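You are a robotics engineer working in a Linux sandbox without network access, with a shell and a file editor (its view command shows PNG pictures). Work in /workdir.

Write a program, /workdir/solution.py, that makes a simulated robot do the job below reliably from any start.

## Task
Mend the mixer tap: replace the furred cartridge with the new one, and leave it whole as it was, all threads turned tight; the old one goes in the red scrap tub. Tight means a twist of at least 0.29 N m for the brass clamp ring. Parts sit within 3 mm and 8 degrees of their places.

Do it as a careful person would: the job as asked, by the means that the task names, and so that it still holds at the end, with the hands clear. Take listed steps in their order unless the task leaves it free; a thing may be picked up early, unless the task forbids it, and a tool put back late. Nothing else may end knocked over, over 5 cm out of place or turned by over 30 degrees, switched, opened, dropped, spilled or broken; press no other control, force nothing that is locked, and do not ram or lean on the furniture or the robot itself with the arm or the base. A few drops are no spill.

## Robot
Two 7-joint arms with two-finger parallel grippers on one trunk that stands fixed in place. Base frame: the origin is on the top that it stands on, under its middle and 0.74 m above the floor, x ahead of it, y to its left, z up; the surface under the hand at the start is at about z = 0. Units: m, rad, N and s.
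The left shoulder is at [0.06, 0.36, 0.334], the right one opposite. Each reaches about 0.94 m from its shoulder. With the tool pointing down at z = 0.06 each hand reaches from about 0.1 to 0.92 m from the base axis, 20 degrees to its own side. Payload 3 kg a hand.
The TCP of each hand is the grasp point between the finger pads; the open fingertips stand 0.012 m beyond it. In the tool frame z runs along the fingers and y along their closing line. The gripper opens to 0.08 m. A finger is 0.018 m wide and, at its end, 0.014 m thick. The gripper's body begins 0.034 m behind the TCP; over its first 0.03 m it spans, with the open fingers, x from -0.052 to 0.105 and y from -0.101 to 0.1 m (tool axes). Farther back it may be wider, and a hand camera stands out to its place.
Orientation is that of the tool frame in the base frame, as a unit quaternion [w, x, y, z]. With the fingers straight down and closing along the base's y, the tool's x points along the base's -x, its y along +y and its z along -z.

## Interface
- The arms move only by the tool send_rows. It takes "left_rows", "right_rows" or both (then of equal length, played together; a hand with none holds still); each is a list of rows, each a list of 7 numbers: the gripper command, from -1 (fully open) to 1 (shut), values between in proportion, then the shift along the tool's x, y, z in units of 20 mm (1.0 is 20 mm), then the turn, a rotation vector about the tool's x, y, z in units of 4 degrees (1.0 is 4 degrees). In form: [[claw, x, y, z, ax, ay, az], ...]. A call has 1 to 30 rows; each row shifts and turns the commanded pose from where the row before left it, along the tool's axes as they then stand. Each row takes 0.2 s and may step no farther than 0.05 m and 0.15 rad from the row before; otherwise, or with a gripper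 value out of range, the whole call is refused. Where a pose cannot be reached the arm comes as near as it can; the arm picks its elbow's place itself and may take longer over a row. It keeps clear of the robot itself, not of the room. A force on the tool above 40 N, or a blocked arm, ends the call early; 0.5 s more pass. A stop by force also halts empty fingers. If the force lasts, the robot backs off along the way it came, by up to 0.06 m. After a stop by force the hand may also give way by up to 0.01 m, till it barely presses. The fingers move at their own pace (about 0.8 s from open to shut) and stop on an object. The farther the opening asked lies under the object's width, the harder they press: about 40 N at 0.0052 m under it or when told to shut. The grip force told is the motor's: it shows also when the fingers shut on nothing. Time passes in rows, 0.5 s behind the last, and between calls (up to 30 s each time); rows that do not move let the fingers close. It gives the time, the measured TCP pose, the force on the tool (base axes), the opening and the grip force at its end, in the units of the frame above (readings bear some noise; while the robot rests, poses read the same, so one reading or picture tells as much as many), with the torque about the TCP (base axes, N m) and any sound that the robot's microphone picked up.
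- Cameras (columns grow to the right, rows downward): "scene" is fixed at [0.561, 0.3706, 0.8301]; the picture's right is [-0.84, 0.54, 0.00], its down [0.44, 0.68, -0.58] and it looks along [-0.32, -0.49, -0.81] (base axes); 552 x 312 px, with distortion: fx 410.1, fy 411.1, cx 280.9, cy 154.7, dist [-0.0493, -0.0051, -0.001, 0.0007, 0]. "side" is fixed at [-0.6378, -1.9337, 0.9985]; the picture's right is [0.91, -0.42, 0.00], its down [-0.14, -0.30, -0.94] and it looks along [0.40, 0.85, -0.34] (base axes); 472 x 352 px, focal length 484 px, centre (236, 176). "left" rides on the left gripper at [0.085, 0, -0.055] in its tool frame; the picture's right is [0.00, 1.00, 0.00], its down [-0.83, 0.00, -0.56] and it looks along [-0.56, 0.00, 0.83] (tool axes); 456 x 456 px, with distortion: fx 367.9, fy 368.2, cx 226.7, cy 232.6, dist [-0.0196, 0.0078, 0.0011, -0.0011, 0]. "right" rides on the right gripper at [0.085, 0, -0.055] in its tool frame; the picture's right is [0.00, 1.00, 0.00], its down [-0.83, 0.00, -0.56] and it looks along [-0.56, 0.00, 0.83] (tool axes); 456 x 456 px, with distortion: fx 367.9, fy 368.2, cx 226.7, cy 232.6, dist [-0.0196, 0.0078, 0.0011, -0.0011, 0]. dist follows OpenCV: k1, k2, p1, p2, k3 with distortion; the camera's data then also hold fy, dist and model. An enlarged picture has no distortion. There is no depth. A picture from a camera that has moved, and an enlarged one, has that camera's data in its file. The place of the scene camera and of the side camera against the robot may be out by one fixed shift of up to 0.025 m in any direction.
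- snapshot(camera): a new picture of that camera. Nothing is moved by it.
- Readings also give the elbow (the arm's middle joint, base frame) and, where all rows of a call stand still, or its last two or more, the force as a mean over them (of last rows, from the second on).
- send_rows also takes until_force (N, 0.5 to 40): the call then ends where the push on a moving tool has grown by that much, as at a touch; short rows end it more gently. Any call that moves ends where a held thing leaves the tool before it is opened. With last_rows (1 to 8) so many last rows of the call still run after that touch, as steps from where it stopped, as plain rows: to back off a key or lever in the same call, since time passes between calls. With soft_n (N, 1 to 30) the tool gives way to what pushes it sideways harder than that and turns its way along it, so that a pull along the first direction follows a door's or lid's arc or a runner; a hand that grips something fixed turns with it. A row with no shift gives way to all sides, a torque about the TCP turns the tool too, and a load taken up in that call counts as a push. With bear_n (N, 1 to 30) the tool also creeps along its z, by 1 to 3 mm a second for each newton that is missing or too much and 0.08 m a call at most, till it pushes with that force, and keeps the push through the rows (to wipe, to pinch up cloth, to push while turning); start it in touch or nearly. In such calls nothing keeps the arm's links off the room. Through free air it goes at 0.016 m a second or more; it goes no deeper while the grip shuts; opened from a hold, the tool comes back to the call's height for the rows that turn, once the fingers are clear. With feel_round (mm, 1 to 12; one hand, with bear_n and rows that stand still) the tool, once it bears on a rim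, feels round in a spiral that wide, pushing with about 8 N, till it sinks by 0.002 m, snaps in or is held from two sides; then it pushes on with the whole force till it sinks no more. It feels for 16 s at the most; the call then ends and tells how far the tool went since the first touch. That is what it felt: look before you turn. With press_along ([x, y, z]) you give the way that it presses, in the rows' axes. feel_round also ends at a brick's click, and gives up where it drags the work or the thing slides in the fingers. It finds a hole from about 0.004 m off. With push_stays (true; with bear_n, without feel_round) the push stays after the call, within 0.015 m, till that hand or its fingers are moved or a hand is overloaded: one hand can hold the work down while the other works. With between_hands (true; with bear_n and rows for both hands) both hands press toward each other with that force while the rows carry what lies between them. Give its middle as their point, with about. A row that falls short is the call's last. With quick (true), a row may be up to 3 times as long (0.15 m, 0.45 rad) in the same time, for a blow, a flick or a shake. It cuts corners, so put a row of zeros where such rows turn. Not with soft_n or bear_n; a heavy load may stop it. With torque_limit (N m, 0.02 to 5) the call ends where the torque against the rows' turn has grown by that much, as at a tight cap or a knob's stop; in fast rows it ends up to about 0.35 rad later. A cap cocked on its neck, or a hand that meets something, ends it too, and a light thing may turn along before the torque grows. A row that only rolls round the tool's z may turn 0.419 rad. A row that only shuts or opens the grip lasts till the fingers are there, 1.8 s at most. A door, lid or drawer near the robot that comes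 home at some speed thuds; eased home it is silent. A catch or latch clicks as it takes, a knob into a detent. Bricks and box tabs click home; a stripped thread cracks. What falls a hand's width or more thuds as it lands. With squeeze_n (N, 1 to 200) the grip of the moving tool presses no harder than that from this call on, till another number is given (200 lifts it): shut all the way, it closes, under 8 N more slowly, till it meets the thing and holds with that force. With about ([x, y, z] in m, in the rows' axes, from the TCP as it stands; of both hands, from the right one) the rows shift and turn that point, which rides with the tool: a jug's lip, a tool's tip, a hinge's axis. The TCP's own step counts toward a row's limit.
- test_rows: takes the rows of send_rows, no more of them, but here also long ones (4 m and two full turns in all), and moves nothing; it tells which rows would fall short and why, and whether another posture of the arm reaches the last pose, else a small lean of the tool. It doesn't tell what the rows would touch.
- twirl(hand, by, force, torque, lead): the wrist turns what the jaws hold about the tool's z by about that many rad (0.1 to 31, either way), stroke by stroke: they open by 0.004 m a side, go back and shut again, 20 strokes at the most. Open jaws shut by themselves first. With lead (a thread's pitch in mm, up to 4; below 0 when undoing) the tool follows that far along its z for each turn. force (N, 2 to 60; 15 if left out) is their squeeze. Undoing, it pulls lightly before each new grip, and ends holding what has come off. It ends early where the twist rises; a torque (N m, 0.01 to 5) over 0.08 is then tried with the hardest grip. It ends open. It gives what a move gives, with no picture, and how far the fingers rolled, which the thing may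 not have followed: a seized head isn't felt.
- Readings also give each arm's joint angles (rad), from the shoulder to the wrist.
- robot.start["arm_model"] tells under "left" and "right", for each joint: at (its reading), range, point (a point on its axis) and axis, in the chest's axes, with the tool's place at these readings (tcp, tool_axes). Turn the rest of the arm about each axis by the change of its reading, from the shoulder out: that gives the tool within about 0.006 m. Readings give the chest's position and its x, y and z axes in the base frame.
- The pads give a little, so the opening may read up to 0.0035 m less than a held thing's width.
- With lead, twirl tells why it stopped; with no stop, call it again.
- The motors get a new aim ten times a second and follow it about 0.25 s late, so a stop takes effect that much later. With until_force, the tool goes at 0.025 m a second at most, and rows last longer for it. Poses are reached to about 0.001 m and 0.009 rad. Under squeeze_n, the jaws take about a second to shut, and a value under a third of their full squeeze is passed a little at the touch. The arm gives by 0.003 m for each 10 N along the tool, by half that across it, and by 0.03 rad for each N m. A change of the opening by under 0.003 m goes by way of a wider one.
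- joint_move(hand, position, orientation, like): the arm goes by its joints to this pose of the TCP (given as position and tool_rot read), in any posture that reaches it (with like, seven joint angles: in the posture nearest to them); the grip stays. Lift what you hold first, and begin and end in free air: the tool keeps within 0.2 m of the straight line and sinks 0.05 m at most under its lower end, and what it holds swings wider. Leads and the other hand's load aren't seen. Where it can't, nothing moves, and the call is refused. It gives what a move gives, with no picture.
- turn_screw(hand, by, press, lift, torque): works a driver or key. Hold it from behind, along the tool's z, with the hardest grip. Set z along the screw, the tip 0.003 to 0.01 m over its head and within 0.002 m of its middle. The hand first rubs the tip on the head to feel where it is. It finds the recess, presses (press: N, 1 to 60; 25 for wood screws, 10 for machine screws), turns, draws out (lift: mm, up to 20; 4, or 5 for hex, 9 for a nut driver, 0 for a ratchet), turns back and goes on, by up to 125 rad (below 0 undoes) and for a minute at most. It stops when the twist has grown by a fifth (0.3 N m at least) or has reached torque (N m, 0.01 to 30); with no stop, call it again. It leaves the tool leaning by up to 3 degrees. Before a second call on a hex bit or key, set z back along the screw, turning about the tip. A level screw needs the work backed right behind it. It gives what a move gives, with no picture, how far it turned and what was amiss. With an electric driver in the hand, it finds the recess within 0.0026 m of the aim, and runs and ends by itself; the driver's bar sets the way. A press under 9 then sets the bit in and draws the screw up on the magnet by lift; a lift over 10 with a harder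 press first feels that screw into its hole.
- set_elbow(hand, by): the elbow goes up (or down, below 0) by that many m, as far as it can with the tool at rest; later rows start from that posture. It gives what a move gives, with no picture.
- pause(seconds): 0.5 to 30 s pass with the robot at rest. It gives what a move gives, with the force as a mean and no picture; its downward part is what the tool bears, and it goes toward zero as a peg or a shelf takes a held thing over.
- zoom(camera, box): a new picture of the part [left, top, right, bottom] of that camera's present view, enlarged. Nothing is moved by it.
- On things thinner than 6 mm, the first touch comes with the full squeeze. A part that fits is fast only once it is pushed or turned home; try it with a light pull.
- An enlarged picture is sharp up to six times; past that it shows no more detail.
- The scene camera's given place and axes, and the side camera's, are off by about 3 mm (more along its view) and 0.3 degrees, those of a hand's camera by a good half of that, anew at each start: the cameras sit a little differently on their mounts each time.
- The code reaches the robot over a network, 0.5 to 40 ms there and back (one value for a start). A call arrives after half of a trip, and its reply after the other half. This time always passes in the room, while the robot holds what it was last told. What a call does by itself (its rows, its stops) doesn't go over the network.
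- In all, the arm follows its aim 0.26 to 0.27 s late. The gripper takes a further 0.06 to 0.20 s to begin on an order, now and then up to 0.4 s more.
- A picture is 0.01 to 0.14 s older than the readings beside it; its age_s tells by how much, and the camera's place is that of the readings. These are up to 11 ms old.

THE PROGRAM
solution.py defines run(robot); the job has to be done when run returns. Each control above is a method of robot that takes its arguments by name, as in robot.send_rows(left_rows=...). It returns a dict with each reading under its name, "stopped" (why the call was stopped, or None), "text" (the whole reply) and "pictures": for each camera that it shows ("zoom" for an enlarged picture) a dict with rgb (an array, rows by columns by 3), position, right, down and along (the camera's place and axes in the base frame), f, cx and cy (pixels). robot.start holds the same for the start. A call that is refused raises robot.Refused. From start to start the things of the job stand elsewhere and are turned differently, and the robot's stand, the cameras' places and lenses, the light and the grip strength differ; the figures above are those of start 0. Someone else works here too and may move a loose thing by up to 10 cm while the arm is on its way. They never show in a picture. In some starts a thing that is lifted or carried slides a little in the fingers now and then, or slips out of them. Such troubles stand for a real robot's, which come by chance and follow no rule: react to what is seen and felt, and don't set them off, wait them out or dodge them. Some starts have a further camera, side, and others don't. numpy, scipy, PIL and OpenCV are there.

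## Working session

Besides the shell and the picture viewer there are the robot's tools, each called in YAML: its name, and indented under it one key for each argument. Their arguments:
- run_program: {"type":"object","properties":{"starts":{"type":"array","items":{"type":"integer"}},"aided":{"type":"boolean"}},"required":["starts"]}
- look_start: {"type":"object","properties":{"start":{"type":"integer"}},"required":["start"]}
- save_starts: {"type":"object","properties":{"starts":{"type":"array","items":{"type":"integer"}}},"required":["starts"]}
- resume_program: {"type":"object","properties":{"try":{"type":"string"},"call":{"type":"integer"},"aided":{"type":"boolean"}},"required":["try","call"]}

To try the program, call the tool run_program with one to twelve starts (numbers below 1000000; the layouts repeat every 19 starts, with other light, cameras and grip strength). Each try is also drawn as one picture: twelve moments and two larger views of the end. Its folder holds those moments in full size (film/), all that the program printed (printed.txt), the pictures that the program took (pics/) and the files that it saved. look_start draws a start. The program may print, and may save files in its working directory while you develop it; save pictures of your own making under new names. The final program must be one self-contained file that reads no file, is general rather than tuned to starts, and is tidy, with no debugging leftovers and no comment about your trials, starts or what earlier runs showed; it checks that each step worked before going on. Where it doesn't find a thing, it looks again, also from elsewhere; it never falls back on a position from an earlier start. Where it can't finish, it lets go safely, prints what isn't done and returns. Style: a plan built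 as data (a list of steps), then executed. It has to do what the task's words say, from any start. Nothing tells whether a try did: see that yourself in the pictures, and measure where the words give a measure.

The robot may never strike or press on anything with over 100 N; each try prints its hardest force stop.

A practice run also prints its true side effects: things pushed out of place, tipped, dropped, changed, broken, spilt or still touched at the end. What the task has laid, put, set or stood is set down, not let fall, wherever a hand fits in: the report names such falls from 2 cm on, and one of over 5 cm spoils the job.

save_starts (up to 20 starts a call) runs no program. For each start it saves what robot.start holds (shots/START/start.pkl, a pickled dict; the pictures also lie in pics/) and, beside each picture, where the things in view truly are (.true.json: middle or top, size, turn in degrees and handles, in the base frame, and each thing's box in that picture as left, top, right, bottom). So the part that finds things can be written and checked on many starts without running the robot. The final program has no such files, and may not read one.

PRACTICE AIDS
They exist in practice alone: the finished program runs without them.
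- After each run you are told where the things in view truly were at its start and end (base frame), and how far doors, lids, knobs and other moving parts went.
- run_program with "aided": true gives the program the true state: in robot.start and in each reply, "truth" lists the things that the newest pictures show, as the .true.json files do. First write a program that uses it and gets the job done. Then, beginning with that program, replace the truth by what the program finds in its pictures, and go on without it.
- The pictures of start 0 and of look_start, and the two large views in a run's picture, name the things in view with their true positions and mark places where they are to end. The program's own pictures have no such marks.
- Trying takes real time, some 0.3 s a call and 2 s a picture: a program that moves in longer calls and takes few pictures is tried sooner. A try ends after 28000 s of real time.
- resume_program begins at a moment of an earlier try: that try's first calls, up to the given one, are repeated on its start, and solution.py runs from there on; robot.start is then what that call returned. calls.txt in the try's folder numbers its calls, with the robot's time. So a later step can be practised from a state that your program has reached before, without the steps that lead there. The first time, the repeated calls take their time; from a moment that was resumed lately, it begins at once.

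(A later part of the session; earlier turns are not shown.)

```bash
cd /workdir && cat src/50_room.py src/60_hand.py
```

```text
# ---------------------------------------------------------------- the room

@dataclass
class Block:
    """An upright obstacle: all that is within a radius of a line on the table, up to a height."""
    start: np.ndarray
    end: np.ndarray
    radius: float
    top: float

    def distance(self, points):
        return distance_to_line(points[..., :2], self.start, self.end) - self.radius

    def hides(self, points, eye):
        """Which points on the table an eye cannot see for this block."""
        rise = min(self.top / eye[2], 1.0)
        far = points[..., :2] + (eye[:2] - points[..., :2]) * rise
        return np.any([distance_to_line(on, points[..., :2], far) < self.radius + 0.012
                       for on in np.linspace(self.start, self.end, 4)], axis=0)


def distance_to_line(points, start, end):
    (x, y), (dx, dy) = (np.moveaxis(vectors, -1, 0) for vectors in (points - start, end - start))
    share = np.clip((x * dx + y * dy) / (dx * dx + dy * dy + 1e-12), 0, 1)
    return np.hypot(x - share * dx, y - share * dy)


@cache
def hand_points(gap):
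    """Points of the tool frame that span the underside of the gripper, its camera, its fingers and the wrist."""
    span = np.linspace(-0.101, 0.101, 16)
    palm = [[x, y, z] for x, z in ((-0.033, -0.052), (-0.024, -0.035), (-0.008, -0.035), (0.008, -0.035), (0.024, -0.035),
                                   (0.033, -0.052), (0.033, -0.095)) for y in span]
    mount = [[x, y, -0.034] for x in np.linspace(-0.052, 0.105, 13) for y in np.linspace(-0.02, 0.02, 4)]
    camera = [[0.105, y, -0.08] for y in (-0.02, 0.0, 0.02)]
    fingers = [[x, side * (gap / 2 + y), z] for x in (-0.009, 0.0, 0.009) for side in (-1, 1)
               for y, z in ((0.0, 0.012), (0.014, 0.012), (0.02, -0.003), (0.026, -0.015))]
    flange = [[-0.055, y, z] for y in np.linspace(-0.06, 0.06, 5) for z in np.linspace(-0.09, -0.27, 7)]
    wrist = [[0.0, y, z] for y in (-0.13, -0.09, 0.09, 0.13) for z in np.linspace(-0.17, -0.27, 4)]
    return np.array(palm + mount + camera + fingers + flange + wrist)


def least_height(pitch):
    """How near the TCP of a pitched hand may come to the table."""
    cos, sin = heading(pitch)
    return 0.0015 + max(0.012 * cos + 0.009 * abs(sin), 0.052 * sin - 0.04 * cos)


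class Room:
    """What stands on the table, as far as it has been seen."""
    CELL = 0.005

    def __init__(self, parts, shoulders):
        self.parts = parts
        self.tap = self.tub = None
        self.cells = patch((0.25, 0.0, 0.0), 0.7, self.CELL)
        self.bare = np.zeros(self.cells.shape[:2], bool)
        self.strange = np.zeros(self.cells.shape[:2])
        self.table_tint = None
        self.robot = [Block(at[:2] - (0.05, 0), at[:2], 0.12, 0.6) for at in shoulders]
        self.robot.append(Block(np.array([-0.12, 0.0]), np.array([0.01, 0.0]), 0.065, 0.3))

    def learn_table(self, views):
        ahead = patch((0.22, 0.0, 0.0), 0.14, 0.01)
        self.table_tint = np.median(np.concatenate([tint(v.colours(ahead))[v.shows(ahead)] for v in views]), axis=0)

    def chart(self, views):
        """Notes where the table is bare. All else that is not known counts as a slope that rises from its edge."""
        covered = np.zeros_like(self.bare)
        for view in views:
            pixels = view.project(self.cells) / view.size
            seen = view.shows(self.cells) & ((pixels[..., 1] < 0.69) | (abs(pixels[..., 0] - 0.5) < 0.27))
            table = is_table(view.colours(self.cells, cv2.GaussianBlur(view.rgb, (0, 0), 1.2)), self.table_tint)
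            hidden = np.any([block.hides(self.cells, view.eye) for block in self.blocks() + self.robot], axis=0)
            self.bare |= ndimage.binary_opening(seen & table & ~hidden, iterations=2)
            covered |= seen & ~table & ~hidden
        strange = ndimage.binary_opening(ndimage.binary_closing(covered, iterations=3) & ~self.bare)
        depth = ndimage.distance_transform_edt(strange) * self.CELL
        self.strange = np.where(strange, np.minimum(0.06 + 1.5 * depth, 0.27), 0.0)

    def avoid(self, place, radius):
        self.bare &= np.linalg.norm(self.cells[..., :2] - place[:2], axis=-1) > radius

    def index(self, points):
        index = np.round((points[..., :2] - self.cells[0, 0, :2]) / self.CELL).astype(int)
        return tuple(np.moveaxis(np.clip(index, 0, len(self.cells) - 1), -1, 0))

    def blocks(self, ignoring=()):
        """The known obstacles, but for those to be ignored: parts, "tap", "spout", "plate", the floor of the "tub"."""
        found = [part.block() for part in self.parts
                 if part.spot is not None and part.place not in ("hand", "lost") and part not in ignoring
                 and not (part.place == "tap" and "tap" in ignoring)]
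        if self.tap is not None and "tap" not in ignoring:
            axis, spout, side = self.tap[:2], heading(self.tap[3]), heading(self.tap[3] + 90)
            found.append(Block(axis, axis, 0.029, 0.12))
            found += [Block(axis + across * side, axis + across * side + 0.105 * spout, 0.008, 0.096)
                      for across in (-0.008, 0.008) if "spout" not in ignoring]
            found += [Block(axis + along * spout - 0.06 * side, axis + along * spout + 0.06 * side, 0.024, 0.018)
                      for along in (-0.038, 0.0, 0.038) if "plate" not in ignoring]
        if self.tub is not None:
            corners = placed([(-0.06, -0.045, 0), (0.06, -0.045, 0), (0.06, 0.045, 0), (-0.06, 0.045, 0)], self.tub)[:, :2]
            found += [Block(*wall, 0.007, TUB[2]) for wall in zip(corners, np.roll(corners, 1, axis=0))]
            if "tub" not in ignoring:
                found.append(Block(*placed([(-0.02, 0, 0), (0.02, 0, 0)], self.tub)[:, :2], 0.045, TUB_FLOOR))
        return found

    def ground(self, place):
        """What a thing at a place lies on, and the height of that."""
        for name, spot, size, height in (("plate", self.tap, PLATE, PLATE[2]), ("tub", self.tub, TUB, TUB_FLOOR)):
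            if np.all(abs((place[:3] - spot[:3]) @ turn_z(spot[3]))[:2] < size[:2] / 2):
                return name, height
        return "table", 0.0

    def clearance(self, points, ignoring=()):
        """How far the points keep from what is known, and how deep they reach into what is not."""
        gaps = [np.maximum(block.distance(points), points[..., 2] - block.top).min() for block in self.blocks(ignoring)]
        return min(gaps, default=1.0), max(0.0, (self.strange[self.index(points)] - points[..., 2]).max())

    def admits(self, part, place):
        """Whether a part may have come to lie at a place."""
        known, strange = self.clearance(place[None, :3] * (1, 1, 0), [part, "spout", "plate", "tub"])
        return known > 0 and strange < 0.12

    def credit(self, part, lie, spot):
        """What a fit counts more where the part is expected, and less where the tap's own chrome may deceive."""
        expected = lie is part.lie and norm(spot[:3] - part.spot[:3]) < 0.005
        x, y = (spot - self.tap)[:2] @ turn_z(self.tap[3])[:2, :2]
        at_tap = self.ground(spot)[0] == "plate" or (0 < x < 0.13 and abs(y) < 0.03)
        return 0.06 * expected - 0.12 * (at_tap and part.colour == CHROME)

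    def is_free(self, part, spot):
        """Whether a part can lie there, on bare table and with room for the fingers."""
        points = part.outline(spot) * (1, 1, 0)
        ring = spot[:2] + np.array([(part.radius + 0.02) * heading(angle) for angle in range(0, 360, 30)])
        return (self.bare[self.index(points)].all() and self.bare[self.index(ring)].all()
                and self.clearance(points, [part])[0] > 0.04)



# ---------------------------------------------------------------- moving and looking

OVER_TAP = 0.2
HUBS = ((0.24, -0.1), (0.27, 0.02), (0.33, -0.15))
VIEWPOINTS = (((0.33, 0.12, 0.58), -45, 28), ((0.21, -0.08, 0.58), -80, 26), ((0.28, -0.16, 0.52), -70, 24),
              ((0.5, 0.05, 0.56), -35, 26), ((0.42, 0.36, 0.58), 0, 26))
ELBOW_SWING = 35.0


class Hand:
    """The working hand: it finds its way through the room, looks about and holds a part.

    The held part's spot is given in the tool frame, as its foot; its twist is its yaw less the hand's.
    It stands level when the hand has the pitch at which it was taken.
    """

    def __init__(self, robot, arm, room):
        self.robot, self.arm, self.room = robot, arm, room
        self.mount = np.zeros(6)
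        self.held = None
        self.foot = np.zeros(3)
        self.twist = self.pitch = 0.0
        self.opening = 0.08
        self.failed_grips = []
        self.daring = 1.0       # how deep it may reach into the room that is kept round unknown things

    def points(self, poses):
        """Points that span the hand and its load, at each of these poses."""
        own = hand_points(self.opening)
        if self.held:
            level = axes(pose_at((0, 0), 0, 0, self.pitch))
            own = np.r_[own, self.foot + self.held.outline(np.r_[0, 0, 0, self.twist]) @ level]
        return np.array([pose[:3] + own @ axes(pose).T for pose in poses])

    def pose_for(self, spot, yaw):
        """The pose at which the held part stands on a spot."""
        pose = pose_at(spot, spot[2], yaw, self.pitch)
        pose[:3] -= axes(pose) @ self.foot
        return pose

    def held_spot(self, pose):
        return np.r_[pose[:3] + axes(pose) @ self.foot, pose[3] + self.twist]

    def yaws(self, xy):
        """The yaws to try at a place, the easiest first."""
        natural = self.arm.natural_yaw(xy)
        return [natural + self.arm.outward * turn for turn in sorted(range(-150, 121, 10), key=lambda t: abs(t + 2))]

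    def level_way(self, *poses):
        """These poses at the lowest common height at which the way through them is clear; None if there is none."""
        for z in sorted({max(least, *(pose[2] for pose in poses)) for least in (0.15, OVER_TAP, 0.26, 0.34)}):
            way = [changed(pose, z=z) for pose in poses]
            known, strange = self.room.clearance(self.points(subdivide(way, 0.015, 8)))
            if known > 0.011 and (strange == 0 or z >= 0.26):
                return way
        return None

    def routes(self, goal):
        """Ways to a pose that clear the known obstacles: up, across (straight or by a hub) and down."""
        here = self.arm.aim
        if straight := self.level_way(here, goal):
            yield straight + [goal]
        for hub in HUBS:
            arrival, departure = (pose_at(hub, 0.0, pose[3]) for pose in (here, goal))
            if (first := self.level_way(here, arrival)) and (second := self.level_way(arrival, departure, goal)):
                yield first + second + [goal]

    def clear_choices(self, choices, ignoring):
        """The choices (lists of poses) that are clear. Last come those that are tight, near the unknown or failed before."""
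        doubtful = []
        for choice in choices:
            known, strange = self.room.clearance(self.points(subdivide(choice, 0.02, 8)), ignoring)
            failed = sum(any(norm(pose[:3] - bad[:3]) < 0.006 and norm(pose[3:] - bad[3:]) < 6 for pose in choice)
                         for bad in self.failed_grips)
            if known > 0.01 and strange == 0 and not failed:
                yield choice
            elif known > 0.002 and failed < 3 and strange <= self.daring:
                doubtful.append((strange + 5 * max(0.01 - known, 0) + 0.1 * failed, choice))
        yield from (choice for _, choice in sorted(doubtful, key=lambda entry: entry[0]))

    def find_way(self, choices, ignoring=()):
        """The first choice that is clear and in reach, and the route to it; None if there is none."""
        for choice in self.clear_choices(choices, ignoring):
            play = [changed(choice[-1], yaw=choice[-1][3] + turn) for turn in (4, -4)]
            near = norm(choice[0][:2] - self.arm.aim[:2]) < 0.004 and abs(choice[0][3] - self.arm.aim[3]) < 6
            for route in [[choice[0]]] if near else self.routes(choice[0]):
                if not self.arm.rehearse(route + choice[1:] + play)[1]:
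                    return choice, route
        return None

    def go(self, choices, ignoring=(), purpose="there"):
        """Goes to the first pose of the first choice that can be carried out, and gives that choice."""
        choices = list(islice(self.clear_choices(choices, ignoring), 80))
        self.mend_posture()
        for attempt in range(3 if choices else 0):
            way = self.find_way(choices, ignoring)
            if way and self.follow(way[1][:-1]) and self.descend(way[1][-1]):
                return way[0]
            if (attempt and not way) or not (self.go_to_hub() or way):
                break
        raise NoWay(f"no way {purpose}")

    def go_to_hub(self):
        for hub in HUBS:
            way = self.find_way([[pose_at(hub, 0.32, self.arm.natural_yaw(hub))]])
            if way and self.follow(way[1]):
                self.mend_posture(tolerance=0.0)
                return True
        return False

    def mend_posture(self, tolerance=0.5):
        """Brings the elbow back to its place if it has wandered off."""
        if self.arm.aim[2] >= OVER_TAP + 0.06:
            joints = self.arm.posture(self.arm.aim, ELBOW_SWING)
            if joints is not None and abs(joints - self.arm.read("joint angles")).max() > tolerance:
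                self.arm.jump(self.arm.aim, joints)

    def follow(self, path, **options):
        """Goes along a path through free air. Tells whether all of it was in reach."""
        arrived = self.arm.move(*path, **options)
        self.check_hold()
        if self.arm.stopped and not arrived:
            raise Trouble(self.arm.stopped)
        return arrived

    def intrusion(self, poses):
        """How deep the hand reaches into the room that is kept round unknown things."""
        return self.room.clearance(self.points(poses))[1]

    def descend(self, goal):
        """Goes straight to a pose; by feel, if something unknown may be there. Tells whether it was in reach."""
        if self.intrusion([goal]) == 0:
            return self.follow([goal], step=0.025)
        if self.feel(goal, force=4, step=0.005):
            self.daring = max(self.intrusion([self.arm.aim]) - 0.01, 0.0)
            raise Trouble("the hand met something on its way down")
        return True

    def move(self, *path, **options):
        if not self.follow(path, **options):
            raise Trouble("a pose was out of reach")

    def feel(self, goal, force=3.0, step=0.001):
        """Goes straight to a pose, or till a touch. Tells whether it touched."""
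        arrived = self.arm.move(goal, step=step, until_force=force)
        self.check_hold()
        return not arrived

    def feel_down(self, z, **options):
        return self.feel(changed(self.arm.aim, z=z), **options)

    def bear(self, force):
        """Presses down for a moment, giving way to the sides."""
        self.arm.hold_still(7, bear_n=force, soft_n=1.5)
        self.arm.aim = self.arm.pose
        self.check_hold()

    def press_level(self):
        """Presses a part that hangs askew onto what is under it, till it sinks no more."""
        for _ in range(10):
            before = self.arm.pose[2]
            self.bear(7.0)
            if self.arm.pose[2] > before - 0.001:
                break

    def press_till_snap(self):
        for force in (14.0, 16.0, 20.0):
            if not self.arm.snapped:
                self.bear(force)

    def rise(self, z):
        if self.arm.aim[2] < z - 0.001:
            self.move(changed(self.arm.aim, z=min(z, self.arm.aim[2] + 0.012)), step=0.004)
            self.move(changed(self.arm.aim, z=z), step=0.015)

    def open(self, gap):
        self.held, self.opening = None, min(gap, 0.08)
        self.arm.fingers(self.opening)

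    def shut_on(self, width):
        """Shuts the fingers, and tells whether they stand as wide as they should."""
        self.arm.fingers(0.0)
        return -0.0036 < self.arm.gap - width < 0.003

    def take_hold(self, part, width):
        pose = self.arm.pose
        self.held, self.opening, part.place, part.misses = part, width, "hand", 0
        self.foot = axes(pose).T @ (part.spot[:3] - pose[:3]) * (1, 0, 1)
        self.twist, self.pitch = wrap(part.spot[3] - pose[3]), round(self.arm.aim[4] / 5) * 5.0

    @property
    def holds_square(self):
        """Whether the held part is upright and gripped from straight above, at its proper place."""
        return not self.held.fallen and self.pitch == 0 and self.opening == self.held.width

    def check_hold(self):
        """Raises trouble if the fingers have closed on a thinner place of the held part, or on nothing."""
        part = self.held
        if part and self.arm.gap < self.opening - 0.005:
            self.arm.hold_still(4)
            if self.arm.gap > 0.003:
                self.opening, self.foot = self.arm.gap, self.foot + (0.0, 0.0, 0.03)
                raise Trouble(f"the {part.name} has slid in the fingers")
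            self.held, part.place, part.spot = None, "lost", self.held_spot(self.arm.pose) * (1, 1, 0, 1)
            raise Trouble(f"the {part.name} has left the fingers")

    def look_at_load(self):
        """Notes how the held part has slid and turned in the fingers. Tells whether it is still seen to hang straight."""
        if not self.holds_square:
            return False
        view = self.snapshot()
        self.check_hold()
        if self.held.handle:
            believed = self.held_spot(self.arm.pose)
            spot = lever_by_dots(self.zoom(view, believed[:3] + HUB_TOP * UP, 0.02), believed[:3])
            if spot is not None and abs(turn := wrap(spot[3] - believed[3])) > 2.5:
                self.twist += turn
        shift, seen = measure_in_hand(view, self.held, self.arm.pose, self.foot, self.twist)
        if seen > 0.7 and norm(shift) > 0.002:
            self.foot = self.foot + shift
        return seen > 0.6

    def snapshot(self):
        self.arm.hold_still()
        return View(self.robot.snapshot(camera=self.arm.side)["pictures"][self.arm.side], self.mount)

    def zoom(self, view, point, radius):
        reply = self.robot.zoom(camera=self.arm.side, box=view.box_round(point, radius))
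        return View(reply["pictures"]["zoom"], self.mount)

    def look_down_on(self, xy, height, turn=0.0):
        """A picture of a place on the table, from about that height."""
        def poses():
            for back, yaw in product((0.05, 0.15), self.yaws(xy)[:9:2]):
                pose = pose_at(np.asarray(xy)[:2] - back * heading(yaw + turn), height, yaw + turn, 24 - 100 * back)
                yield [np.r_[pose[:3] - axes(pose) @ CAMERA_AT, pose[3:]]]

        self.go(poses(), purpose="to a viewpoint")
        return self.snapshot()

    def look_from(self, eye, yaw, pitch):
        pose = pose_at(eye, eye[2], yaw, pitch)
        pose[:3] -= axes(pose) @ CAMERA_AT
        joints = self.arm.posture(pose, ELBOW_SWING)
        if self.arm.aim[2] < 0.3:
            self.go_to_hub()
        if joints is None or self.arm.aim[2] < 0.3 or not self.arm.jump(pose, joints):
            self.go([[pose]], purpose="to a viewpoint")
        return self.snapshot()

    def views(self, near=None):
        """Pictures of the table, one by one: of a given place first, then from all viewpoints that are in reach."""
        looks = [] if near is None else [partial(self.look_down_on, near, 0.36), partial(self.look_down_on, near, 0.42, -60)]
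        for look in looks + [partial(self.look_from, *viewpoint) for viewpoint in VIEWPOINTS]:
            try:
                yield look()
            except NoWay:
                continue
```

```bash
cd /workdir && sed -n 1,330p src/70_job.py
```

```text
# ---------------------------------------------------------------- the job

PITCH = 0.0015
THREAD_RISE = 0.005
GOOD_FIT, FAIR_FIT, POOR_FIT = 0.55, 0.46, 0.34
DRAG = 0.07
TIPPING_HEIGHT = 0.045
TIPPING_TURNS = (-60, -100, 30, -20, -140, 70)
TIGHT = (0.38, 0.36, 0.34, 0.32, 0.3)
SEARCH = [((0, 0), 0), ((0, 0), 4), ((0, 0), -4)] + [(0.0016 * heading(a), 0) for a in (0, 180, 60, 240, 120, 300)]


def drawn_back(pose, distance):
    return np.r_[pose[:3] - distance * axes(pose)[:, 2], pose[3:]]


def way_out(pose):
    """The poses by which a leaning hand leaves a part: back along the fingers, then up and upright."""
    back = drawn_back(pose, 0.05)
    return [back, changed(back, z=back[2] + 0.07, pitch=0.0)]


class Job:
    """The steps of the repair. Each goes by what is known of its part, so that it can be begun again."""

    def __init__(self, robot):
        self.parts = make_parts()
        self.arm, self.other = Arm(robot, "left"), Arm(robot, "right")
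        self.room = Room(list(self.parts.values()), [self.arm.shoulder, self.other.shoulder])
        self.hand = Hand(robot, self.arm, self.room)
        self.least_views = 2
        self.window = None
        self.lever_yaw = None

    # ------------------------------------------------------------ looking

    def make_room(self):
        if not self.other.park():
            raise Trouble("the other arm did not get out of the way")

    def survey(self):
        """Finds the tap, the tub and the new cartridge, from as many viewpoints as it takes."""
        room, cartridge, views, best = self.room, self.parts["new cartridge"], [], 0.0
        for view in self.hand.views():
            views.append(view)
            room.learn_table(views)
            for score, plate in find_plates(view):
                if score > best and (tap := self.read_direction(view, plate)) is not None:
                    best, room.tap = score, tap
            if (tub := find_tub(view)) is not None:
                room.tub = tub
            if places := likely_places(view, cartridge, room.table_tint):
                cartridge.spot = np.r_[places[0], 0.0]
            missing = any(found is None for found in (room.tap, room.tub, cartridge.spot))
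            if len(views) >= self.least_views and not missing:
                break
        self.least_views += 1
        if not views or missing:
            raise Trouble("the tap, the tub or the new cartridge is nowhere to be seen")
        self.note_tap(room.tap)
        room.chart(views)
        self.measure_tap()

    def read_direction(self, view, plate):
        """The tap's spot from its plate and the dots on its lever; None if there are no dots over that plate."""
        hub = np.r_[plate[:2], DOTS[0, 2]]
        dots = find_dots(self.hand.zoom(view, hub, 0.06), hub, 0.018) if view.shows(hub, 12) else None
        return None if dots is None else np.r_[plate[:2], 0.0, wrap(plate[3], bearing(dots[1] - dots[0]) - 90, 180)]

    def note_tap(self, tap):
        self.room.tap = tap
        for part in self.parts.values():
            if part.place == "tap":
                part.spot = self.seat_of(part)

    def seat_of(self, part):
        return self.room.tap + (0, 0, part.seat, 0)

    def measure_tap(self):
        """Looks at the tap from several sides, which also tells how the camera sits on the hand."""
        tap, views = self.room.tap, []
        for turn in (50, 0, -50, -100):
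            yaw = self.arm.natural_yaw(tap) + turn * self.arm.outward
            way = self.hand.find_way([pose_at(tap[:2] - back * heading(yaw + play), z, yaw + play, pitch)]
                                     for play in (0, -0.3 * turn)
                                     for back, z, pitch in ((0.0, 0.27, 10), (0.06, 0.3, 8)))
            if way and self.hand.follow(way[1]):
                views.append(self.hand.zoom(self.hand.snapshot(), tap[:3] + 0.03 * UP, 0.1))
        tap, self.hand.mount = adjust_tap(views, tap)
        self.note_tap(tap)

    def sees(self, view, part):
        """Whether a view shows a part lying loose. If so, its spot and the way it lies are noted."""
        room, anyhow = self.room, part.place == "lost" or part.fallen
        if (tub := find_tub(view)) is not None and norm(tub[:2] - room.tub[:2]) > 0.015:
            room.tub = tub
        places = [place for place in likely_places(view, part, room.table_tint, anyhow) if room.admits(part, place)]
        best = (max(FAIR_FIT - 0.06 * part.misses, POOR_FIT), None, None)
        for place in sorted(places[:6], key=lambda place: norm(place[:2] - part.spot[:2])):
            place[2] = room.ground(place)[1]
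            close = self.hand.zoom(view, place + part.height / 2 * UP, 0.045 + part.handle / (2 if anyhow else 5))
            score, lie, spot = recognise(close, part, place)
            if lie and (score := score + room.credit(part, lie, spot)) > best[0] and room.admits(part, spot):
                best = (score, lie, spot)
            if best[0] > GOOD_FIT:
                break
        if best[1]:
            part.place, part.lie, part.spot = "table", *best[1:]
        return bool(best[1])

    def sees_on_tap(self, part):
        """Whether a part is seen on the tap, from right above it. If so, its height and a lever's yaw are noted."""
        seat = self.seat_of(part)
        close = self.hand.zoom(self.hand.snapshot(), seat[:3] + (part.height / 2 + 0.01) * UP, 0.05)
        if part.handle and (spot := measure(close, part, part.upright, seat)) is not None:
            seat[3] = wrap(spot[3], seat[3])
        rise, seen = measure_on_tap(close, part, seat)
        if seen < 0.72 or rise < -0.0025:
            return False
        part.place, part.lie, part.spot = "tap", part.upright, seat + (0, 0, max(rise, 0.0), 0)
        return True

    def find(self, part):
        """Looks for a part all over the table, and then on the tap."""
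        if any(self.sees(view, part) for view in self.hand.views(part.spot)):
            return
        self.hand.go(([pose_at(self.room.tap, OVER_TAP, yaw)] for yaw in self.tap_yaws(part)), ["tap"], "to the tap")
        if not self.sees_on_tap(part):
            part.place, part.misses = "lost", part.misses + 1
            raise Trouble(f"the {part.name} is nowhere to be seen")

    def look_for_tub(self):
        tubs = (find_tub(view) for view in self.hand.views(self.room.tub))
        self.room.tub = next((tub for tub in tubs if tub is not None), self.room.tub)

    # ------------------------------------------------------------ taking hold

    def grip_yaws(self, hold, spot):
        """The yaws at which the fingers can take a part on a spot, the easiest first."""
        if hold.play == 90:
            return self.hand.yaws(spot)
        turns = np.linspace(-hold.play, hold.play, 2 * int(np.ceil(hold.play / 10)) + 1)
        yaws = [(self.arm.yaw_near(spot[3] + hold.turn + half + turn, spot), turn) for half in (0, 180) for turn in turns]
        return [yaw for yaw, _ in sorted(yaws, key=lambda pair: abs(pair[0] - self.arm.natural_yaw(spot)) + 2 * abs(pair[1]))]

    def tap_yaws(self, part):
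        """The yaws at which the hand can work on a part at the tap, the surest first."""
        yaws = self.grip_yaws(part.hold, self.room.tap)
        if self.window is None:
            return yaws
        within = sorted((yaw for yaw in yaws if self.window[0] <= yaw <= self.window[1]),
                        key=lambda yaw: abs(yaw - np.mean(self.stroke_ends())))
        return [self.lever_yaw] + within if part.handle else within

    def close_on(self, part, goal, width):
        """Brings the open fingers round a part, along their own direction, and shuts them."""
        self.hand.failed_grips.append(goal)
        above = drawn_back(goal, part.block().top + 0.018 - goal[2])
        self.hand.descend(above)
        self.arm.settle(above, within=0.0012)
        if self.hand.feel(goal, force=4, step=0.005):
            raise Trouble(f"the fingers did not get round the {part.name}")
        self.arm.settle(goal)
        if not self.hand.shut_on(width):
            part.place = "lost"
            raise Trouble(f"the fingers did not find the {part.name}")
        self.hand.failed_grips.pop()

    def grip_on_tap(self, part):
        self.hand.open(part.width + 0.02)
        self.hand.go(([pose_at(part.spot, z, yaw) for z in (OVER_TAP, part.spot[2] + part.grip)]
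                      for yaw in self.tap_yaws(part)), ["tap"], "to the tap")
        self.close_on(part, part.hold.pose(part.spot, self.arm.aim[3]), part.width)
        if part.handle:
            self.lever_yaw = self.arm.aim[3]

    def lift_off(self, part):
        self.hand.take_hold(part, part.width)
        if not self.arm.move(changed(self.arm.aim, z=self.arm.aim[2] + 0.02), step=0.002, until_force=25):
            self.hand.check_hold()
            self.hand.feel_down(part.spot[2] + part.grip)
            part.place, self.hand.held = "tap", None
            raise Trouble(f"the {part.name} does not come off")
        self.hand.rise(OVER_TAP)

    def ways_to_grip(self, part, twists):
        """The holds of a loose part, each with poses over and round it: a wanted twist first, a leaning hand last."""
        lie, spot = part.lie, part.spot
        for pitches, hold in product(((0,), (25, -25, 45)), lie.holds):
            wanted = [self.arm.yaw_near(spot[3] - twist, spot) for twist in twists if hold is part.hold and pitches == (0,)]
            grips = [hold.pose(spot, yaw, pitch) for yaw, pitch in product(wanted + self.grip_yaws(hold, spot), pitches)
                     if not (pitch and lie.hinders(hold, spot, yaw, pitch))]
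            yield hold, [[drawn_back(grip, part.block().top + 0.07 - grip[2]), grip] for grip in grips]

    def reach_for(self, part, plans):
        """Goes over a loose part, open for the first hold to which there is a way. Gives that hold and its pose.

        Ways that lead close to something unknown are tried last.
        """
        for risky in (False, True):
            for hold, ways in plans():
                self.hand.open(hold.width + hold.spare)
                ways = (way for way in ways if (self.hand.intrusion(way) > 0.02) == risky)
                with suppress(NoWay):
                    return hold, self.hand.go(ways, [part, self.room.ground(part.spot)[0]])[1]
        raise NoWay(f"no way to the {part.name}")

    def approach(self, part, plans):
        """Reaches for a loose part till it is seen where the way leads. Gives the hold and its pose."""
        for _ in range(5):
            lie, spot = part.lie, part.spot
            hold, grip = self.reach_for(part, plans)
            if not self.sees(self.hand.snapshot(), part):
                self.find(part)
                continue
            turn = wrap(part.spot[3] - spot[3]) * (part.keyed or lie.directed)
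            if part.lie is lie and norm(part.spot[:3] - spot[:3]) < hold.spare / 3 and abs(turn) < 5:
                return hold, hold.pose(part.spot, grip[3] + turn * (hold is not part.hold), grip[4])
        raise Trouble(f"the {part.name} does not stay in one place")

    def pick_up(self, part, twists=()):
        hold, grip = self.approach(part, partial(self.ways_to_grip, part, twists))
        self.close_on(part, grip, hold.width)
        if part.lie.sideways:
            yaw = part.spot[3] + grip[3] - hold.square_yaw(part.spot, grip[3])
            part.spot = np.r_[grip[:2] - hold.ahead * heading(yaw), part.spot[2], yaw]
        self.hand.take_hold(part, hold.width)
        self.hand.move(drawn_back(grip, 0.012), step=0.004)
        self.hand.move(drawn_back(grip, 0.05), step=0.015)

    def fetch(self, part, twists=()):
        """Gets a part into the hand, from the tap or from the table."""
        if part.place == "tap":
            self.grip_on_tap(part)
            self.lift_off(part)
        if part.place == "table":
            self.pick_up_or_free(part, twists)

    # ------------------------------------------------------------ getting at what lies in a tight place

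    def pick_up_or_free(self, part, twists=()):
        """Picks a part up. Where there is no way to it, room is made for the next try."""
        try:
            self.pick_up(part, twists)
        except NoWay:
            if self.room.ground(part.spot)[0] != "tub" and not self.move_neighbour(part):
                self.drag(part)
            raise

    def move_neighbour(self, part):
        """Tells whether another part that stands in the way to the given one could be put elsewhere."""
        ground = self.room.ground(part.spot)[0]
        ways = [way for _, ways in self.ways_to_grip(part, ()) for way in ways]

        def clear_ways(*ignoring):
            return len(list(self.hand.clear_choices(ways, [part, ground, *ignoring])))

        self.room.avoid(part.spot, 0.15)
        for other in self.room.parts:
            if other.place == "table" and self.room.ground(other.spot)[0] != "tub" and clear_ways(other) > clear_ways():
                with suppress(NoWay):
                    self.pick_up(other)
                    self.set_down(other)
                    return True
        return False

    def ways_to_drag(self, part):
        """Poses over and on a part, and those by which the shut fingertips draw it to where it has the most room."""
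        room, ground = self.room, self.room.ground(part.spot)[0]

        def room_at(shift, *ignoring):
            points = part.outline(part.spot + shift[:4])
            known, strange = room.clearance(points, [part, *ignoring])
            return min(known, *(block.distance(points).min() + 0.03 for block in room.robot)) - strange

        shifts = [pose_at(DRAG * heading(angle), 0.0, 0.0) for angle in range(0, 360, 30)]
        shifts = [shift for shift in shifts if all(room_at(share * shift, ground, "spout") > 0 for share in (0.3, 0.6, 1.0))]
        touches = [pose_at(point, point[2] + least_height(pitch), yaw, pitch)
                   for pitch, yaw, point in product((0, -25, 25, 45), self.hand.yaws(part.spot), part.crest())]
        touches = [touch for touch in touches if room.clearance(self.hand.points([touch]), [part])[0] > 0.002]
        for shift, touch in product(sorted(shifts, key=lambda shift: -room_at(shift, "plate"))[:5], touches[::1 + len(touches) // 60]):
            yield [drawn_back(touch, 0.06), touch, touch + shift, drawn_back(touch + shift, 0.06)]

    def drag(self, part):
        self.hand.open(0.0)
        _, touch, end, _ = self.hand.go(self.ways_to_drag(part), [part], f"to the {part.name}")
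        self.hand.failed_grips.append(touch)
        part.place, part.spot = "lost", part.spot + (end - touch)[:4]
        if self.hand.feel(drawn_back(touch, 0.008), step=0.004) or self.hand.feel(drawn_back(touch, -0.008)):
            self.arm.move(self.arm.aim + end - touch, step=0.002, bear_n=4)
        self.hand.move(drawn_back(self.arm.aim, 0.06), step=0.01)

    # ------------------------------------------------------------ standing up what has fallen

    def stand_up(self, part):
        """Finds a lost part, and turns a fallen one onto its foot. Where there is no room for that, it is moved first."""
        for number in range(6):
            if part.place == "lost":
                self.find(part)
            if not part.fallen:
                return
            if part.place == "table":
                try:
                    self.tip_over(part, 0.025 * number)
                except NoWay:
                    self.pick_up_or_free(part)
            if part.place == "hand":
                self.set_down(part)
        raise Trouble(f"the {part.name} does not stand up")

    def ways_to_tip(self, part, spot, yaws, daring=1.0):
        """Poses over and round a fallen part, and those of the turns that stand it up.

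        Daring is how deep the hand may reach into the room that is kept round unknown things.
        """
        for yaw in yaws:
            grip = part.lie.holds[0].pose(spot, yaw, part.lie.tips[0][0])
            way = [drawn_back(grip, 0.09), grip]
            for start, end in part.lie.tips:
                way += [changed(grip, z=spot[2] + z, pitch=pitch)
                        for z, pitch in ((TIPPING_HEIGHT, start), (TIPPING_HEIGHT, end), (least_height(end), end))]
            known, strange = self.room.clearance(self.hand.points(way), [part, self.room.ground(spot)[0]])
            if known > 0.006 and strange <= daring and norm((drawn_back(way[-1], 0.21)[:3] - self.arm.shoulder)[:2]) > 0.36:
                yield way + way_out(way[-1])

    def tip_over(self, part, daring):
        def plans():
            lie, spot = part.lie, part.spot
            turns = (0,) if lie.sideways else (0, 180)
```

```bash
cd /workdir && sed -n 331,640p src/70_job.py; cat src/90_plan.py
```

```text
            yaws = [self.arm.yaw_near(spot[3] + turn, spot) for turn in turns] if lie.directed else self.hand.yaws(spot)
            yield lie.holds[0], self.ways_to_tip(part, spot, yaws * part.fallen, daring)

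        hold, grip = self.approach(part, plans)
        ground = part.spot[2]
        self.close_on(part, grip, hold.width)
        part.place = "lost"
        for number, (start, end) in enumerate(part.lie.tips):
            if number:
                self.hand.move(changed(self.arm.aim, pitch=start))
                self.hand.shut_on(hold.width)
            high = changed(self.arm.aim, z=ground + TIPPING_HEIGHT)
            self.hand.move(high, changed(high, pitch=end), step=0.006, turn=5)
            self.hand.feel_down(ground + least_height(end), force=2.5, step=0.0015)
            self.hand.open(hold.width + 0.009)
        self.hand.move(*way_out(self.arm.aim), step=0.005, turn=5)

    # ------------------------------------------------------------ setting down

    def lower_onto(self, z):
        """Lowers the held part till it stands. Tells whether that is at the given height, and not on something else."""
        def height():
            return self.hand.held_spot(self.arm.pose)[2] - z

        self.hand.look_at_load()
        if not (self.hand.feel_down(self.arm.pose[2] - height() + 0.006, step=0.005) or self.hand.feel_down(z + 0.006)):
            raise Trouble(f"nothing bears the {self.hand.held.name}")
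        if height() < 0.007 or self.hand.look_at_load():
            return height() < 0.007
        self.hand.press_level()
        return True

    def let_go(self, place, z):
        part = self.hand.held
        part.place, part.spot = place, self.hand.held_spot(self.arm.pose)
        part.spot[2] = z
        self.hand.open(self.hand.opening + 0.018)
        self.hand.rise(OVER_TAP if place == "tap" else part.block().top + 0.05)

    def free_places(self):
        """The bare places of the table, the handiest first."""
        places = patch((0.3, 0.0, 0.0), 0.36, 0.02).reshape(-1, 3)
        places = places[self.room.bare[self.room.index(places)]]
        reach, other_reach = (np.linalg.norm(places[:, :2] - arm.shoulder[:2], axis=1) for arm in (self.arm, self.other))
        awkward = sum(np.maximum(excess, 0) for excess in (0.4 - reach, reach - 0.62, 0.2 - places[:, 0], 0.3 - other_reach))
        crowded = sum(np.maximum(0.15 - other.block().distance(places), 0) for other in self.room.parts
                      if other.place == "table" and other.height > 0.05)
        return places[np.argsort(np.linalg.norm(places[:, :2] - self.room.tap[:2], axis=1) + 3 * awkward + 3 * crowded)]

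    def fits_at(self, part, pose):
        return self.room.is_free(part, self.hand.held_spot(pose)) and self.room.clearance(self.hand.points([pose]))[0] > 0.012

    def ways_to_set_down(self, part, turn):
        """Poses over and on free places for the held part.

        The hand stands turned by the given angle there, and has room to take the part anew turned the other way.
        """
        for place in self.free_places():
            for yaw in self.arm.natural_yaw(place) + turn + np.array([-10, -30, 10, -50, 30]) * self.arm.outward:
                if self.fits_at(part, pose := self.hand.pose_for(place, yaw)):
                    yield [changed(pose, z=pose[2] + 0.06), changed(pose, yaw=yaw - 2 * turn, pitch=0.0), pose]
                    break

    def ways_to_lay_down(self, part):
        """Poses over and on free places for a fallen part, and those that stand it up there."""
        for place, turn in product(self.free_places()[:400:3], TIPPING_TURNS):
            yaw = self.arm.natural_yaw(place) + turn * self.arm.outward
            pose = self.hand.pose_for(place, self.arm.yaw_near(yaw - self.hand.twist * part.lie.directed, place))
            if self.fits_at(part, pose):
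                for way in self.ways_to_tip(part, np.r_[place, yaw], [yaw]):
                    yield [changed(pose, z=pose[2] + 0.06), pose, *way]

    def set_down(self, part, turn=0.0):
        ways = chain(islice(self.ways_to_lay_down(part), 40 * part.fallen), islice(self.ways_to_set_down(part, turn), 60))
        self.hand.go(ways, purpose="to a free place")
        if not self.lower_onto(0.0):
            self.room.avoid(self.arm.pose, 0.05)
            raise Trouble(f"something lies where the {part.name} was to go")
        self.let_go("table", 0.0)

    # ------------------------------------------------------------ taking apart

    def take_off(self, part):
        if part.place == "lost":
            self.find(part)
        if part.place != "table" or self.room.ground(part.spot)[0] != "table":
            self.fetch(part)
            self.set_down(part)

    def find_window(self):
        """Finds the yaws between which the hand can turn at the tap, both where it is and above."""
        here = self.arm.aim
        ends = [[self.arm.rehearse([changed(here, z=z), changed(here, z=z, yaw=here[3] + turn)])[0][3]
                 for z in (here[2], OVER_TAP)] for turn in (-140, 140)]
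        self.window = (min(max(ends[0]) + 6, here[3]), max(min(ends[1]) - 6, here[3]))

    def stroke_ends(self):
        middle = np.clip(self.arm.natural_yaw(self.room.tap), self.window[0] + 75, self.window[1] - 75)
        return max(self.window[0], middle - 75), min(self.window[1], middle + 75)

    def regrip(self, part, yaw):
        """Lets go of the ring on the tap and takes it again at another yaw."""
        self.hand.open(part.width + 0.012)
        self.hand.move(changed(self.arm.aim, yaw=yaw), turn=20)
        self.arm.settle(pose_at(part.spot, part.spot[2] + part.grip, yaw))
        if not self.hand.shut_on(part.width):
            raise Trouble(f"the fingers did not find the {part.name}")

    def stroke(self, part, start, end, **options):
        """Turns the ring from one yaw toward another. Tells whether it got there."""
        self.regrip(part, start)
        arrived = self.arm.move(changed(self.arm.aim, yaw=end), turn=11, **options)
        part.spot[2] = np.clip(part.spot[2] + PITCH * (self.arm.aim[3] - start) / 360, part.seat, part.seat + THREAD_RISE)
        return arrived

    def comes_free(self):
        """Whether the gripped part follows a light pull."""
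        start = self.arm.pose[2]
        self.arm.move(changed(self.arm.aim, z=self.arm.aim[2] + 0.005), step=0.001, until_force=8)
        return self.arm.pose[2] > start + 0.003

    def unscrew(self, part):
        if part.place == "lost":
            self.find(part)
        if part.place == "tap":
            self.grip_on_tap(part)
            self.find_window()
            low, high = self.stroke_ends()
            for _ in range(int(2200 / max(high - low, 30))):
                self.stroke(part, low, high)
                if part.spot[2] > part.seat + THREAD_RISE / 2 and self.comes_free():
                    part.spot[2] = self.arm.pose[2] - part.grip
                    self.hand.move(changed(self.arm.aim, yaw=(low + high) / 2), turn=11)
                    self.lift_off(part)
                    break
            else:
                raise Trouble(f"the {part.name} does not come off its thread")
        self.take_off(part)

    def over_tub(self):
        """Whether red, and hardly any bare table, is seen where the tub's floor should be."""
        view, floor = self.hand.snapshot(), placed(patch((0, 0, TUB_FLOOR), 1.0, 0.1) * (0.05, 0.035, 1), self.room.tub)
        seen = view.colours(floor)[view.shows(floor)]
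        return np.mean(redness(seen) > 0.25) > 0.15 and np.mean(is_table(seen, self.room.table_tint)) < 0.08

    def scrap(self, part):
        try:
            self.stand_up(part)
            self.look_for_tub()
            self.fetch(part)
        except NoWay:
            if self.room.ground(part.spot)[0] == "tub":
                return
            raise
        floors = placed([(along, 0.0, TUB_FLOOR) for along in (0.0, 0.015, -0.015)], self.room.tub)
        poses = [self.hand.pose_for(floor, yaw) for floor in floors for yaw in self.hand.yaws(floor)]
        try:
            self.hand.go(([changed(pose, z=pose[2] + 0.06), pose] for pose in poses), ["tub"], "to the tub")
        except NoWay:
            self.set_down(part)
            raise
        if not (self.over_tub() and self.lower_onto(TUB_FLOOR)):
            raise Trouble("the tub is no longer in its place")
        self.let_go("table", TUB_FLOOR)
        self.look_for_tub()
        if not (self.room.ground(part.spot)[0] == "tub" and self.sees_colour(part)):
            part.place = "lost"
            raise Trouble(f"the {part.name} is not seen in the tub")

    def sees_colour(self, part):
        """Whether the part's colour is seen at its spot."""
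        seen = self.hand.snapshot().colours(patch(part.spot[:3] + 0.02 * UP, 0.03, 0.002))
        return has_colour(seen, part.colour, self.room.table_tint).mean() > 0.06

    # ------------------------------------------------------------ putting together

    def fit(self, part):
        seat = self.seat_of(part) + (0, 0, THREAD_RISE * part.threaded, 0)
        twists = [] if part.threaded else [seat[3] - yaw for yaw in self.tap_yaws(part)]
        self.stand_up(part)
        self.fetch(part, twists)
        self.arm.snapped = False
        if not (self.bring_over_tap(part, seat) and self.hand.look_at_load() and self.push_home(part, seat)):
            self.hand.rise(OVER_TAP)
            self.set_down(part, min((wrap(twist - self.hand.twist) / 2 for twist in twists[:5]), key=abs, default=0.0))
            raise Trouble(f"the {part.name} has to be taken anew")
        if part.snaps:
            self.hand.press_till_snap()
        self.let_go("tap", seat[2])
        self.check_seat(part, seat)
        if part.snaps and not self.arm.snapped:
            self.press_with_fingertips(part)
            self.check_seat(part, seat)

    def bring_over_tap(self, part, seat):
        """Tells whether the part could be brought over its seat in the way that it is held."""
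        if not self.hand.holds_square:
            return False
        yaws = [] if part.threaded else [self.arm.yaw_near(seat[3] - self.hand.twist, seat)]
        yaws += [] if part.keyed else self.tap_yaws(part)
        try:
            self.hand.go(([changed(pose, z=OVER_TAP), pose] for pose in (self.hand.pose_for(seat, yaw) for yaw in yaws)),
                         ["tap"], "to the tap")
        except NoWay:
            return False
        return True

    def push_home(self, part, seat):
        """Lowers the held part onto its seat. Where it catches, it is lifted and tried a little to the side."""
        z = OVER_TAP - 0.012
        for shift, turn in SEARCH:
            yaw = wrap(seat[3] - self.hand.twist + turn, self.arm.aim[3]) if part.keyed else self.arm.aim[3]
            goal = self.hand.pose_for(seat + (*shift, 0, 0), yaw)
            self.arm.settle(changed(goal, z=z), within=0.0006)
            while True:
                self.hand.feel_down(goal[2] - 0.004, step=0.0015)
                caught = self.arm.pose[2]
                self.hand.bear(14.0 if part.snaps and caught < goal[2] + 0.012 else 5.0)
                if self.arm.pose[2] < goal[2] + 0.0025:
                    return True
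                if self.arm.pose[2] > caught - 0.001:
                    break
            z = self.arm.pose[2] + 0.003
            self.hand.move(changed(self.arm.aim, z=z))
            if not self.hand.look_at_load():
                break
        return False

    def press_with_fingertips(self, part):
        top = part.spot[2] + part.height
        self.hand.open(part.bore)
        self.arm.settle(pose_at(part.spot, top + 0.022, self.arm.aim[3]))
        self.hand.feel_down(top - 0.004)
        self.hand.press_till_snap()
        self.hand.rise(OVER_TAP)
        self.hand.open(0.07)
        if not self.arm.snapped:
            raise Trouble(f"the {part.name} does not snap on")

    def check_seat(self, part, seat):
        if not self.sees_on_tap(part):
            part.place = "lost"
            raise Trouble(f"the {part.name} is not seen on the tap")
        if part.spot[2] > seat[2] + 0.003 or abs(part.spot[3] - seat[3]) > 4.5:
            raise Trouble(f"the {part.name} does not sit right")
        part.spot = seat

    def tighten(self, part):
        self.grip_on_tap(part)
        low, high = self.stroke_ends()
        goals = list(TIGHT)
        for _ in range(int(2600 / max(high - low, 30))):
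            if self.stroke(part, high, low, torque_limit=0.2):
                continue
            twist = self.twist_on(part, goals[0])
            if twist >= goals[0]:
                print(f"  tightened to {twist:.2f} N m")
                self.hand.open(part.width + 0.014)
                self.hand.move(changed(self.arm.aim, yaw=(low + high) / 2), turn=20)
                self.hand.rise(OVER_TAP)
                self.check_seat(part, self.seat_of(part))
                return
            goals = goals[twist > 0.2:] or goals
        raise Trouble(f"the {part.name} does not get tight")

    def twist_on(self, part, goal):
        """Turns the ring on in small steps till it bears a twist. Gives the highest steady twist that was felt."""
        low, high = self.stroke_ends()
        self.regrip(part, high)
        felt, best = [], 0.0
        for yaw in np.arange(high, max(low, high - 66), -1.5)[1:]:
            self.hand.move(changed(self.arm.aim, yaw=yaw))
            felt.append(self.arm.read("wrist_torque")[2])
            if np.mean(felt[-2:]) > goal:
                best = max(best, self.steady_twist())
            if best >= goal or (len(felt) > 20 and np.mean(felt) < 0.05):
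                break
        return max(best, min(goal - 0.01, np.percentile(felt, 75)))

    def steady_twist(self):
        readings = []
        while len(readings) < 4 or (len(readings) < 10 and np.mean(readings) > 0.25):
            self.arm.hold_still(1)
            readings.append(self.arm.read("wrist_torque")[2])
        return np.mean(readings)

    # ------------------------------------------------------------ getting clear

    def back_off(self):
        """Gets the hand up into free air after trouble, with what it holds; turned, if it cannot go straight up."""
        if not self.hand.held:
            self.hand.open(max(self.hand.opening, self.arm.gap + 0.012))
        top = changed(self.arm.aim, z=max(self.arm.aim[2], OVER_TAP))
        goals = [changed(top, yaw=top[3] + turn) for turn in (0, 20, -20, 45, -45)]
        self.arm.move(next((goal for goal in goals if not self.arm.rehearse([goal])[1]), top), step=0.005, until_force=20)

    def put_aside(self, but=None):
        """Sets down what the hand holds, unless it is the given part."""
        if self.hand.held not in (None, but):
            self.set_down(self.hand.held)

    def clear_hands(self):
        self.put_aside()
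        self.back_off()
        self.hand.open(0.08)
        self.arm.move(changed(self.arm.aim, z=max(self.arm.aim[2], 0.28)))


# ---------------------------------------------------------------- the plan

PLAN = [
    ("move the other arm out of the way", Job.make_room, None),
    ("find the tap, the tub and the new cartridge", Job.survey, None),
    ("take off the lever", Job.take_off, "lever"),
    ("take off the chrome dome", Job.take_off, "dome"),
    ("take off the red stop ring", Job.take_off, "stop ring"),
    ("unscrew the brass clamp ring", Job.unscrew, "clamp ring"),
    ("put the furred cartridge in the scrap tub", Job.scrap, "old cartridge"),
    ("look at the new cartridge", Job.find, "new cartridge"),
    ("fit the new cartridge", Job.fit, "new cartridge"),
    ("set the brass clamp ring on its thread", Job.fit, "clamp ring"),
    ("tighten the brass clamp ring", Job.tighten, "clamp ring"),
    ("fit the red stop ring", Job.fit, "stop ring"),
    ("fit the chrome dome", Job.fit, "dome"),
    ("fit the lever", Job.fit, "lever"),
    ("take the hand away", Job.clear_hands, None),
]
ATTEMPTS = 8


def carry_out(job, action, part=None):
    """Does one step, trying again after trouble. Tells whether it worked."""
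    for attempt in range(ATTEMPTS):
        try:
            if attempt:
                job.back_off()
                job.put_aside(but=job.parts.get(part))
            action(job, job.parts[part]) if part else action(job)
            return True
        except (Trouble, job.hand.robot.Refused) as trouble:
            print(f"  {trouble}")
    return False


def run(robot):
    job = Job(robot)
    for number, (name, action, part) in enumerate(PLAN):
        print(name)
        if not carry_out(job, action, part):
            carry_out(job, Job.clear_hands)
            print("Not done: " + "; ".join(step[0] for step in PLAN[number:]))
            return
    print("The tap is mended.")
```

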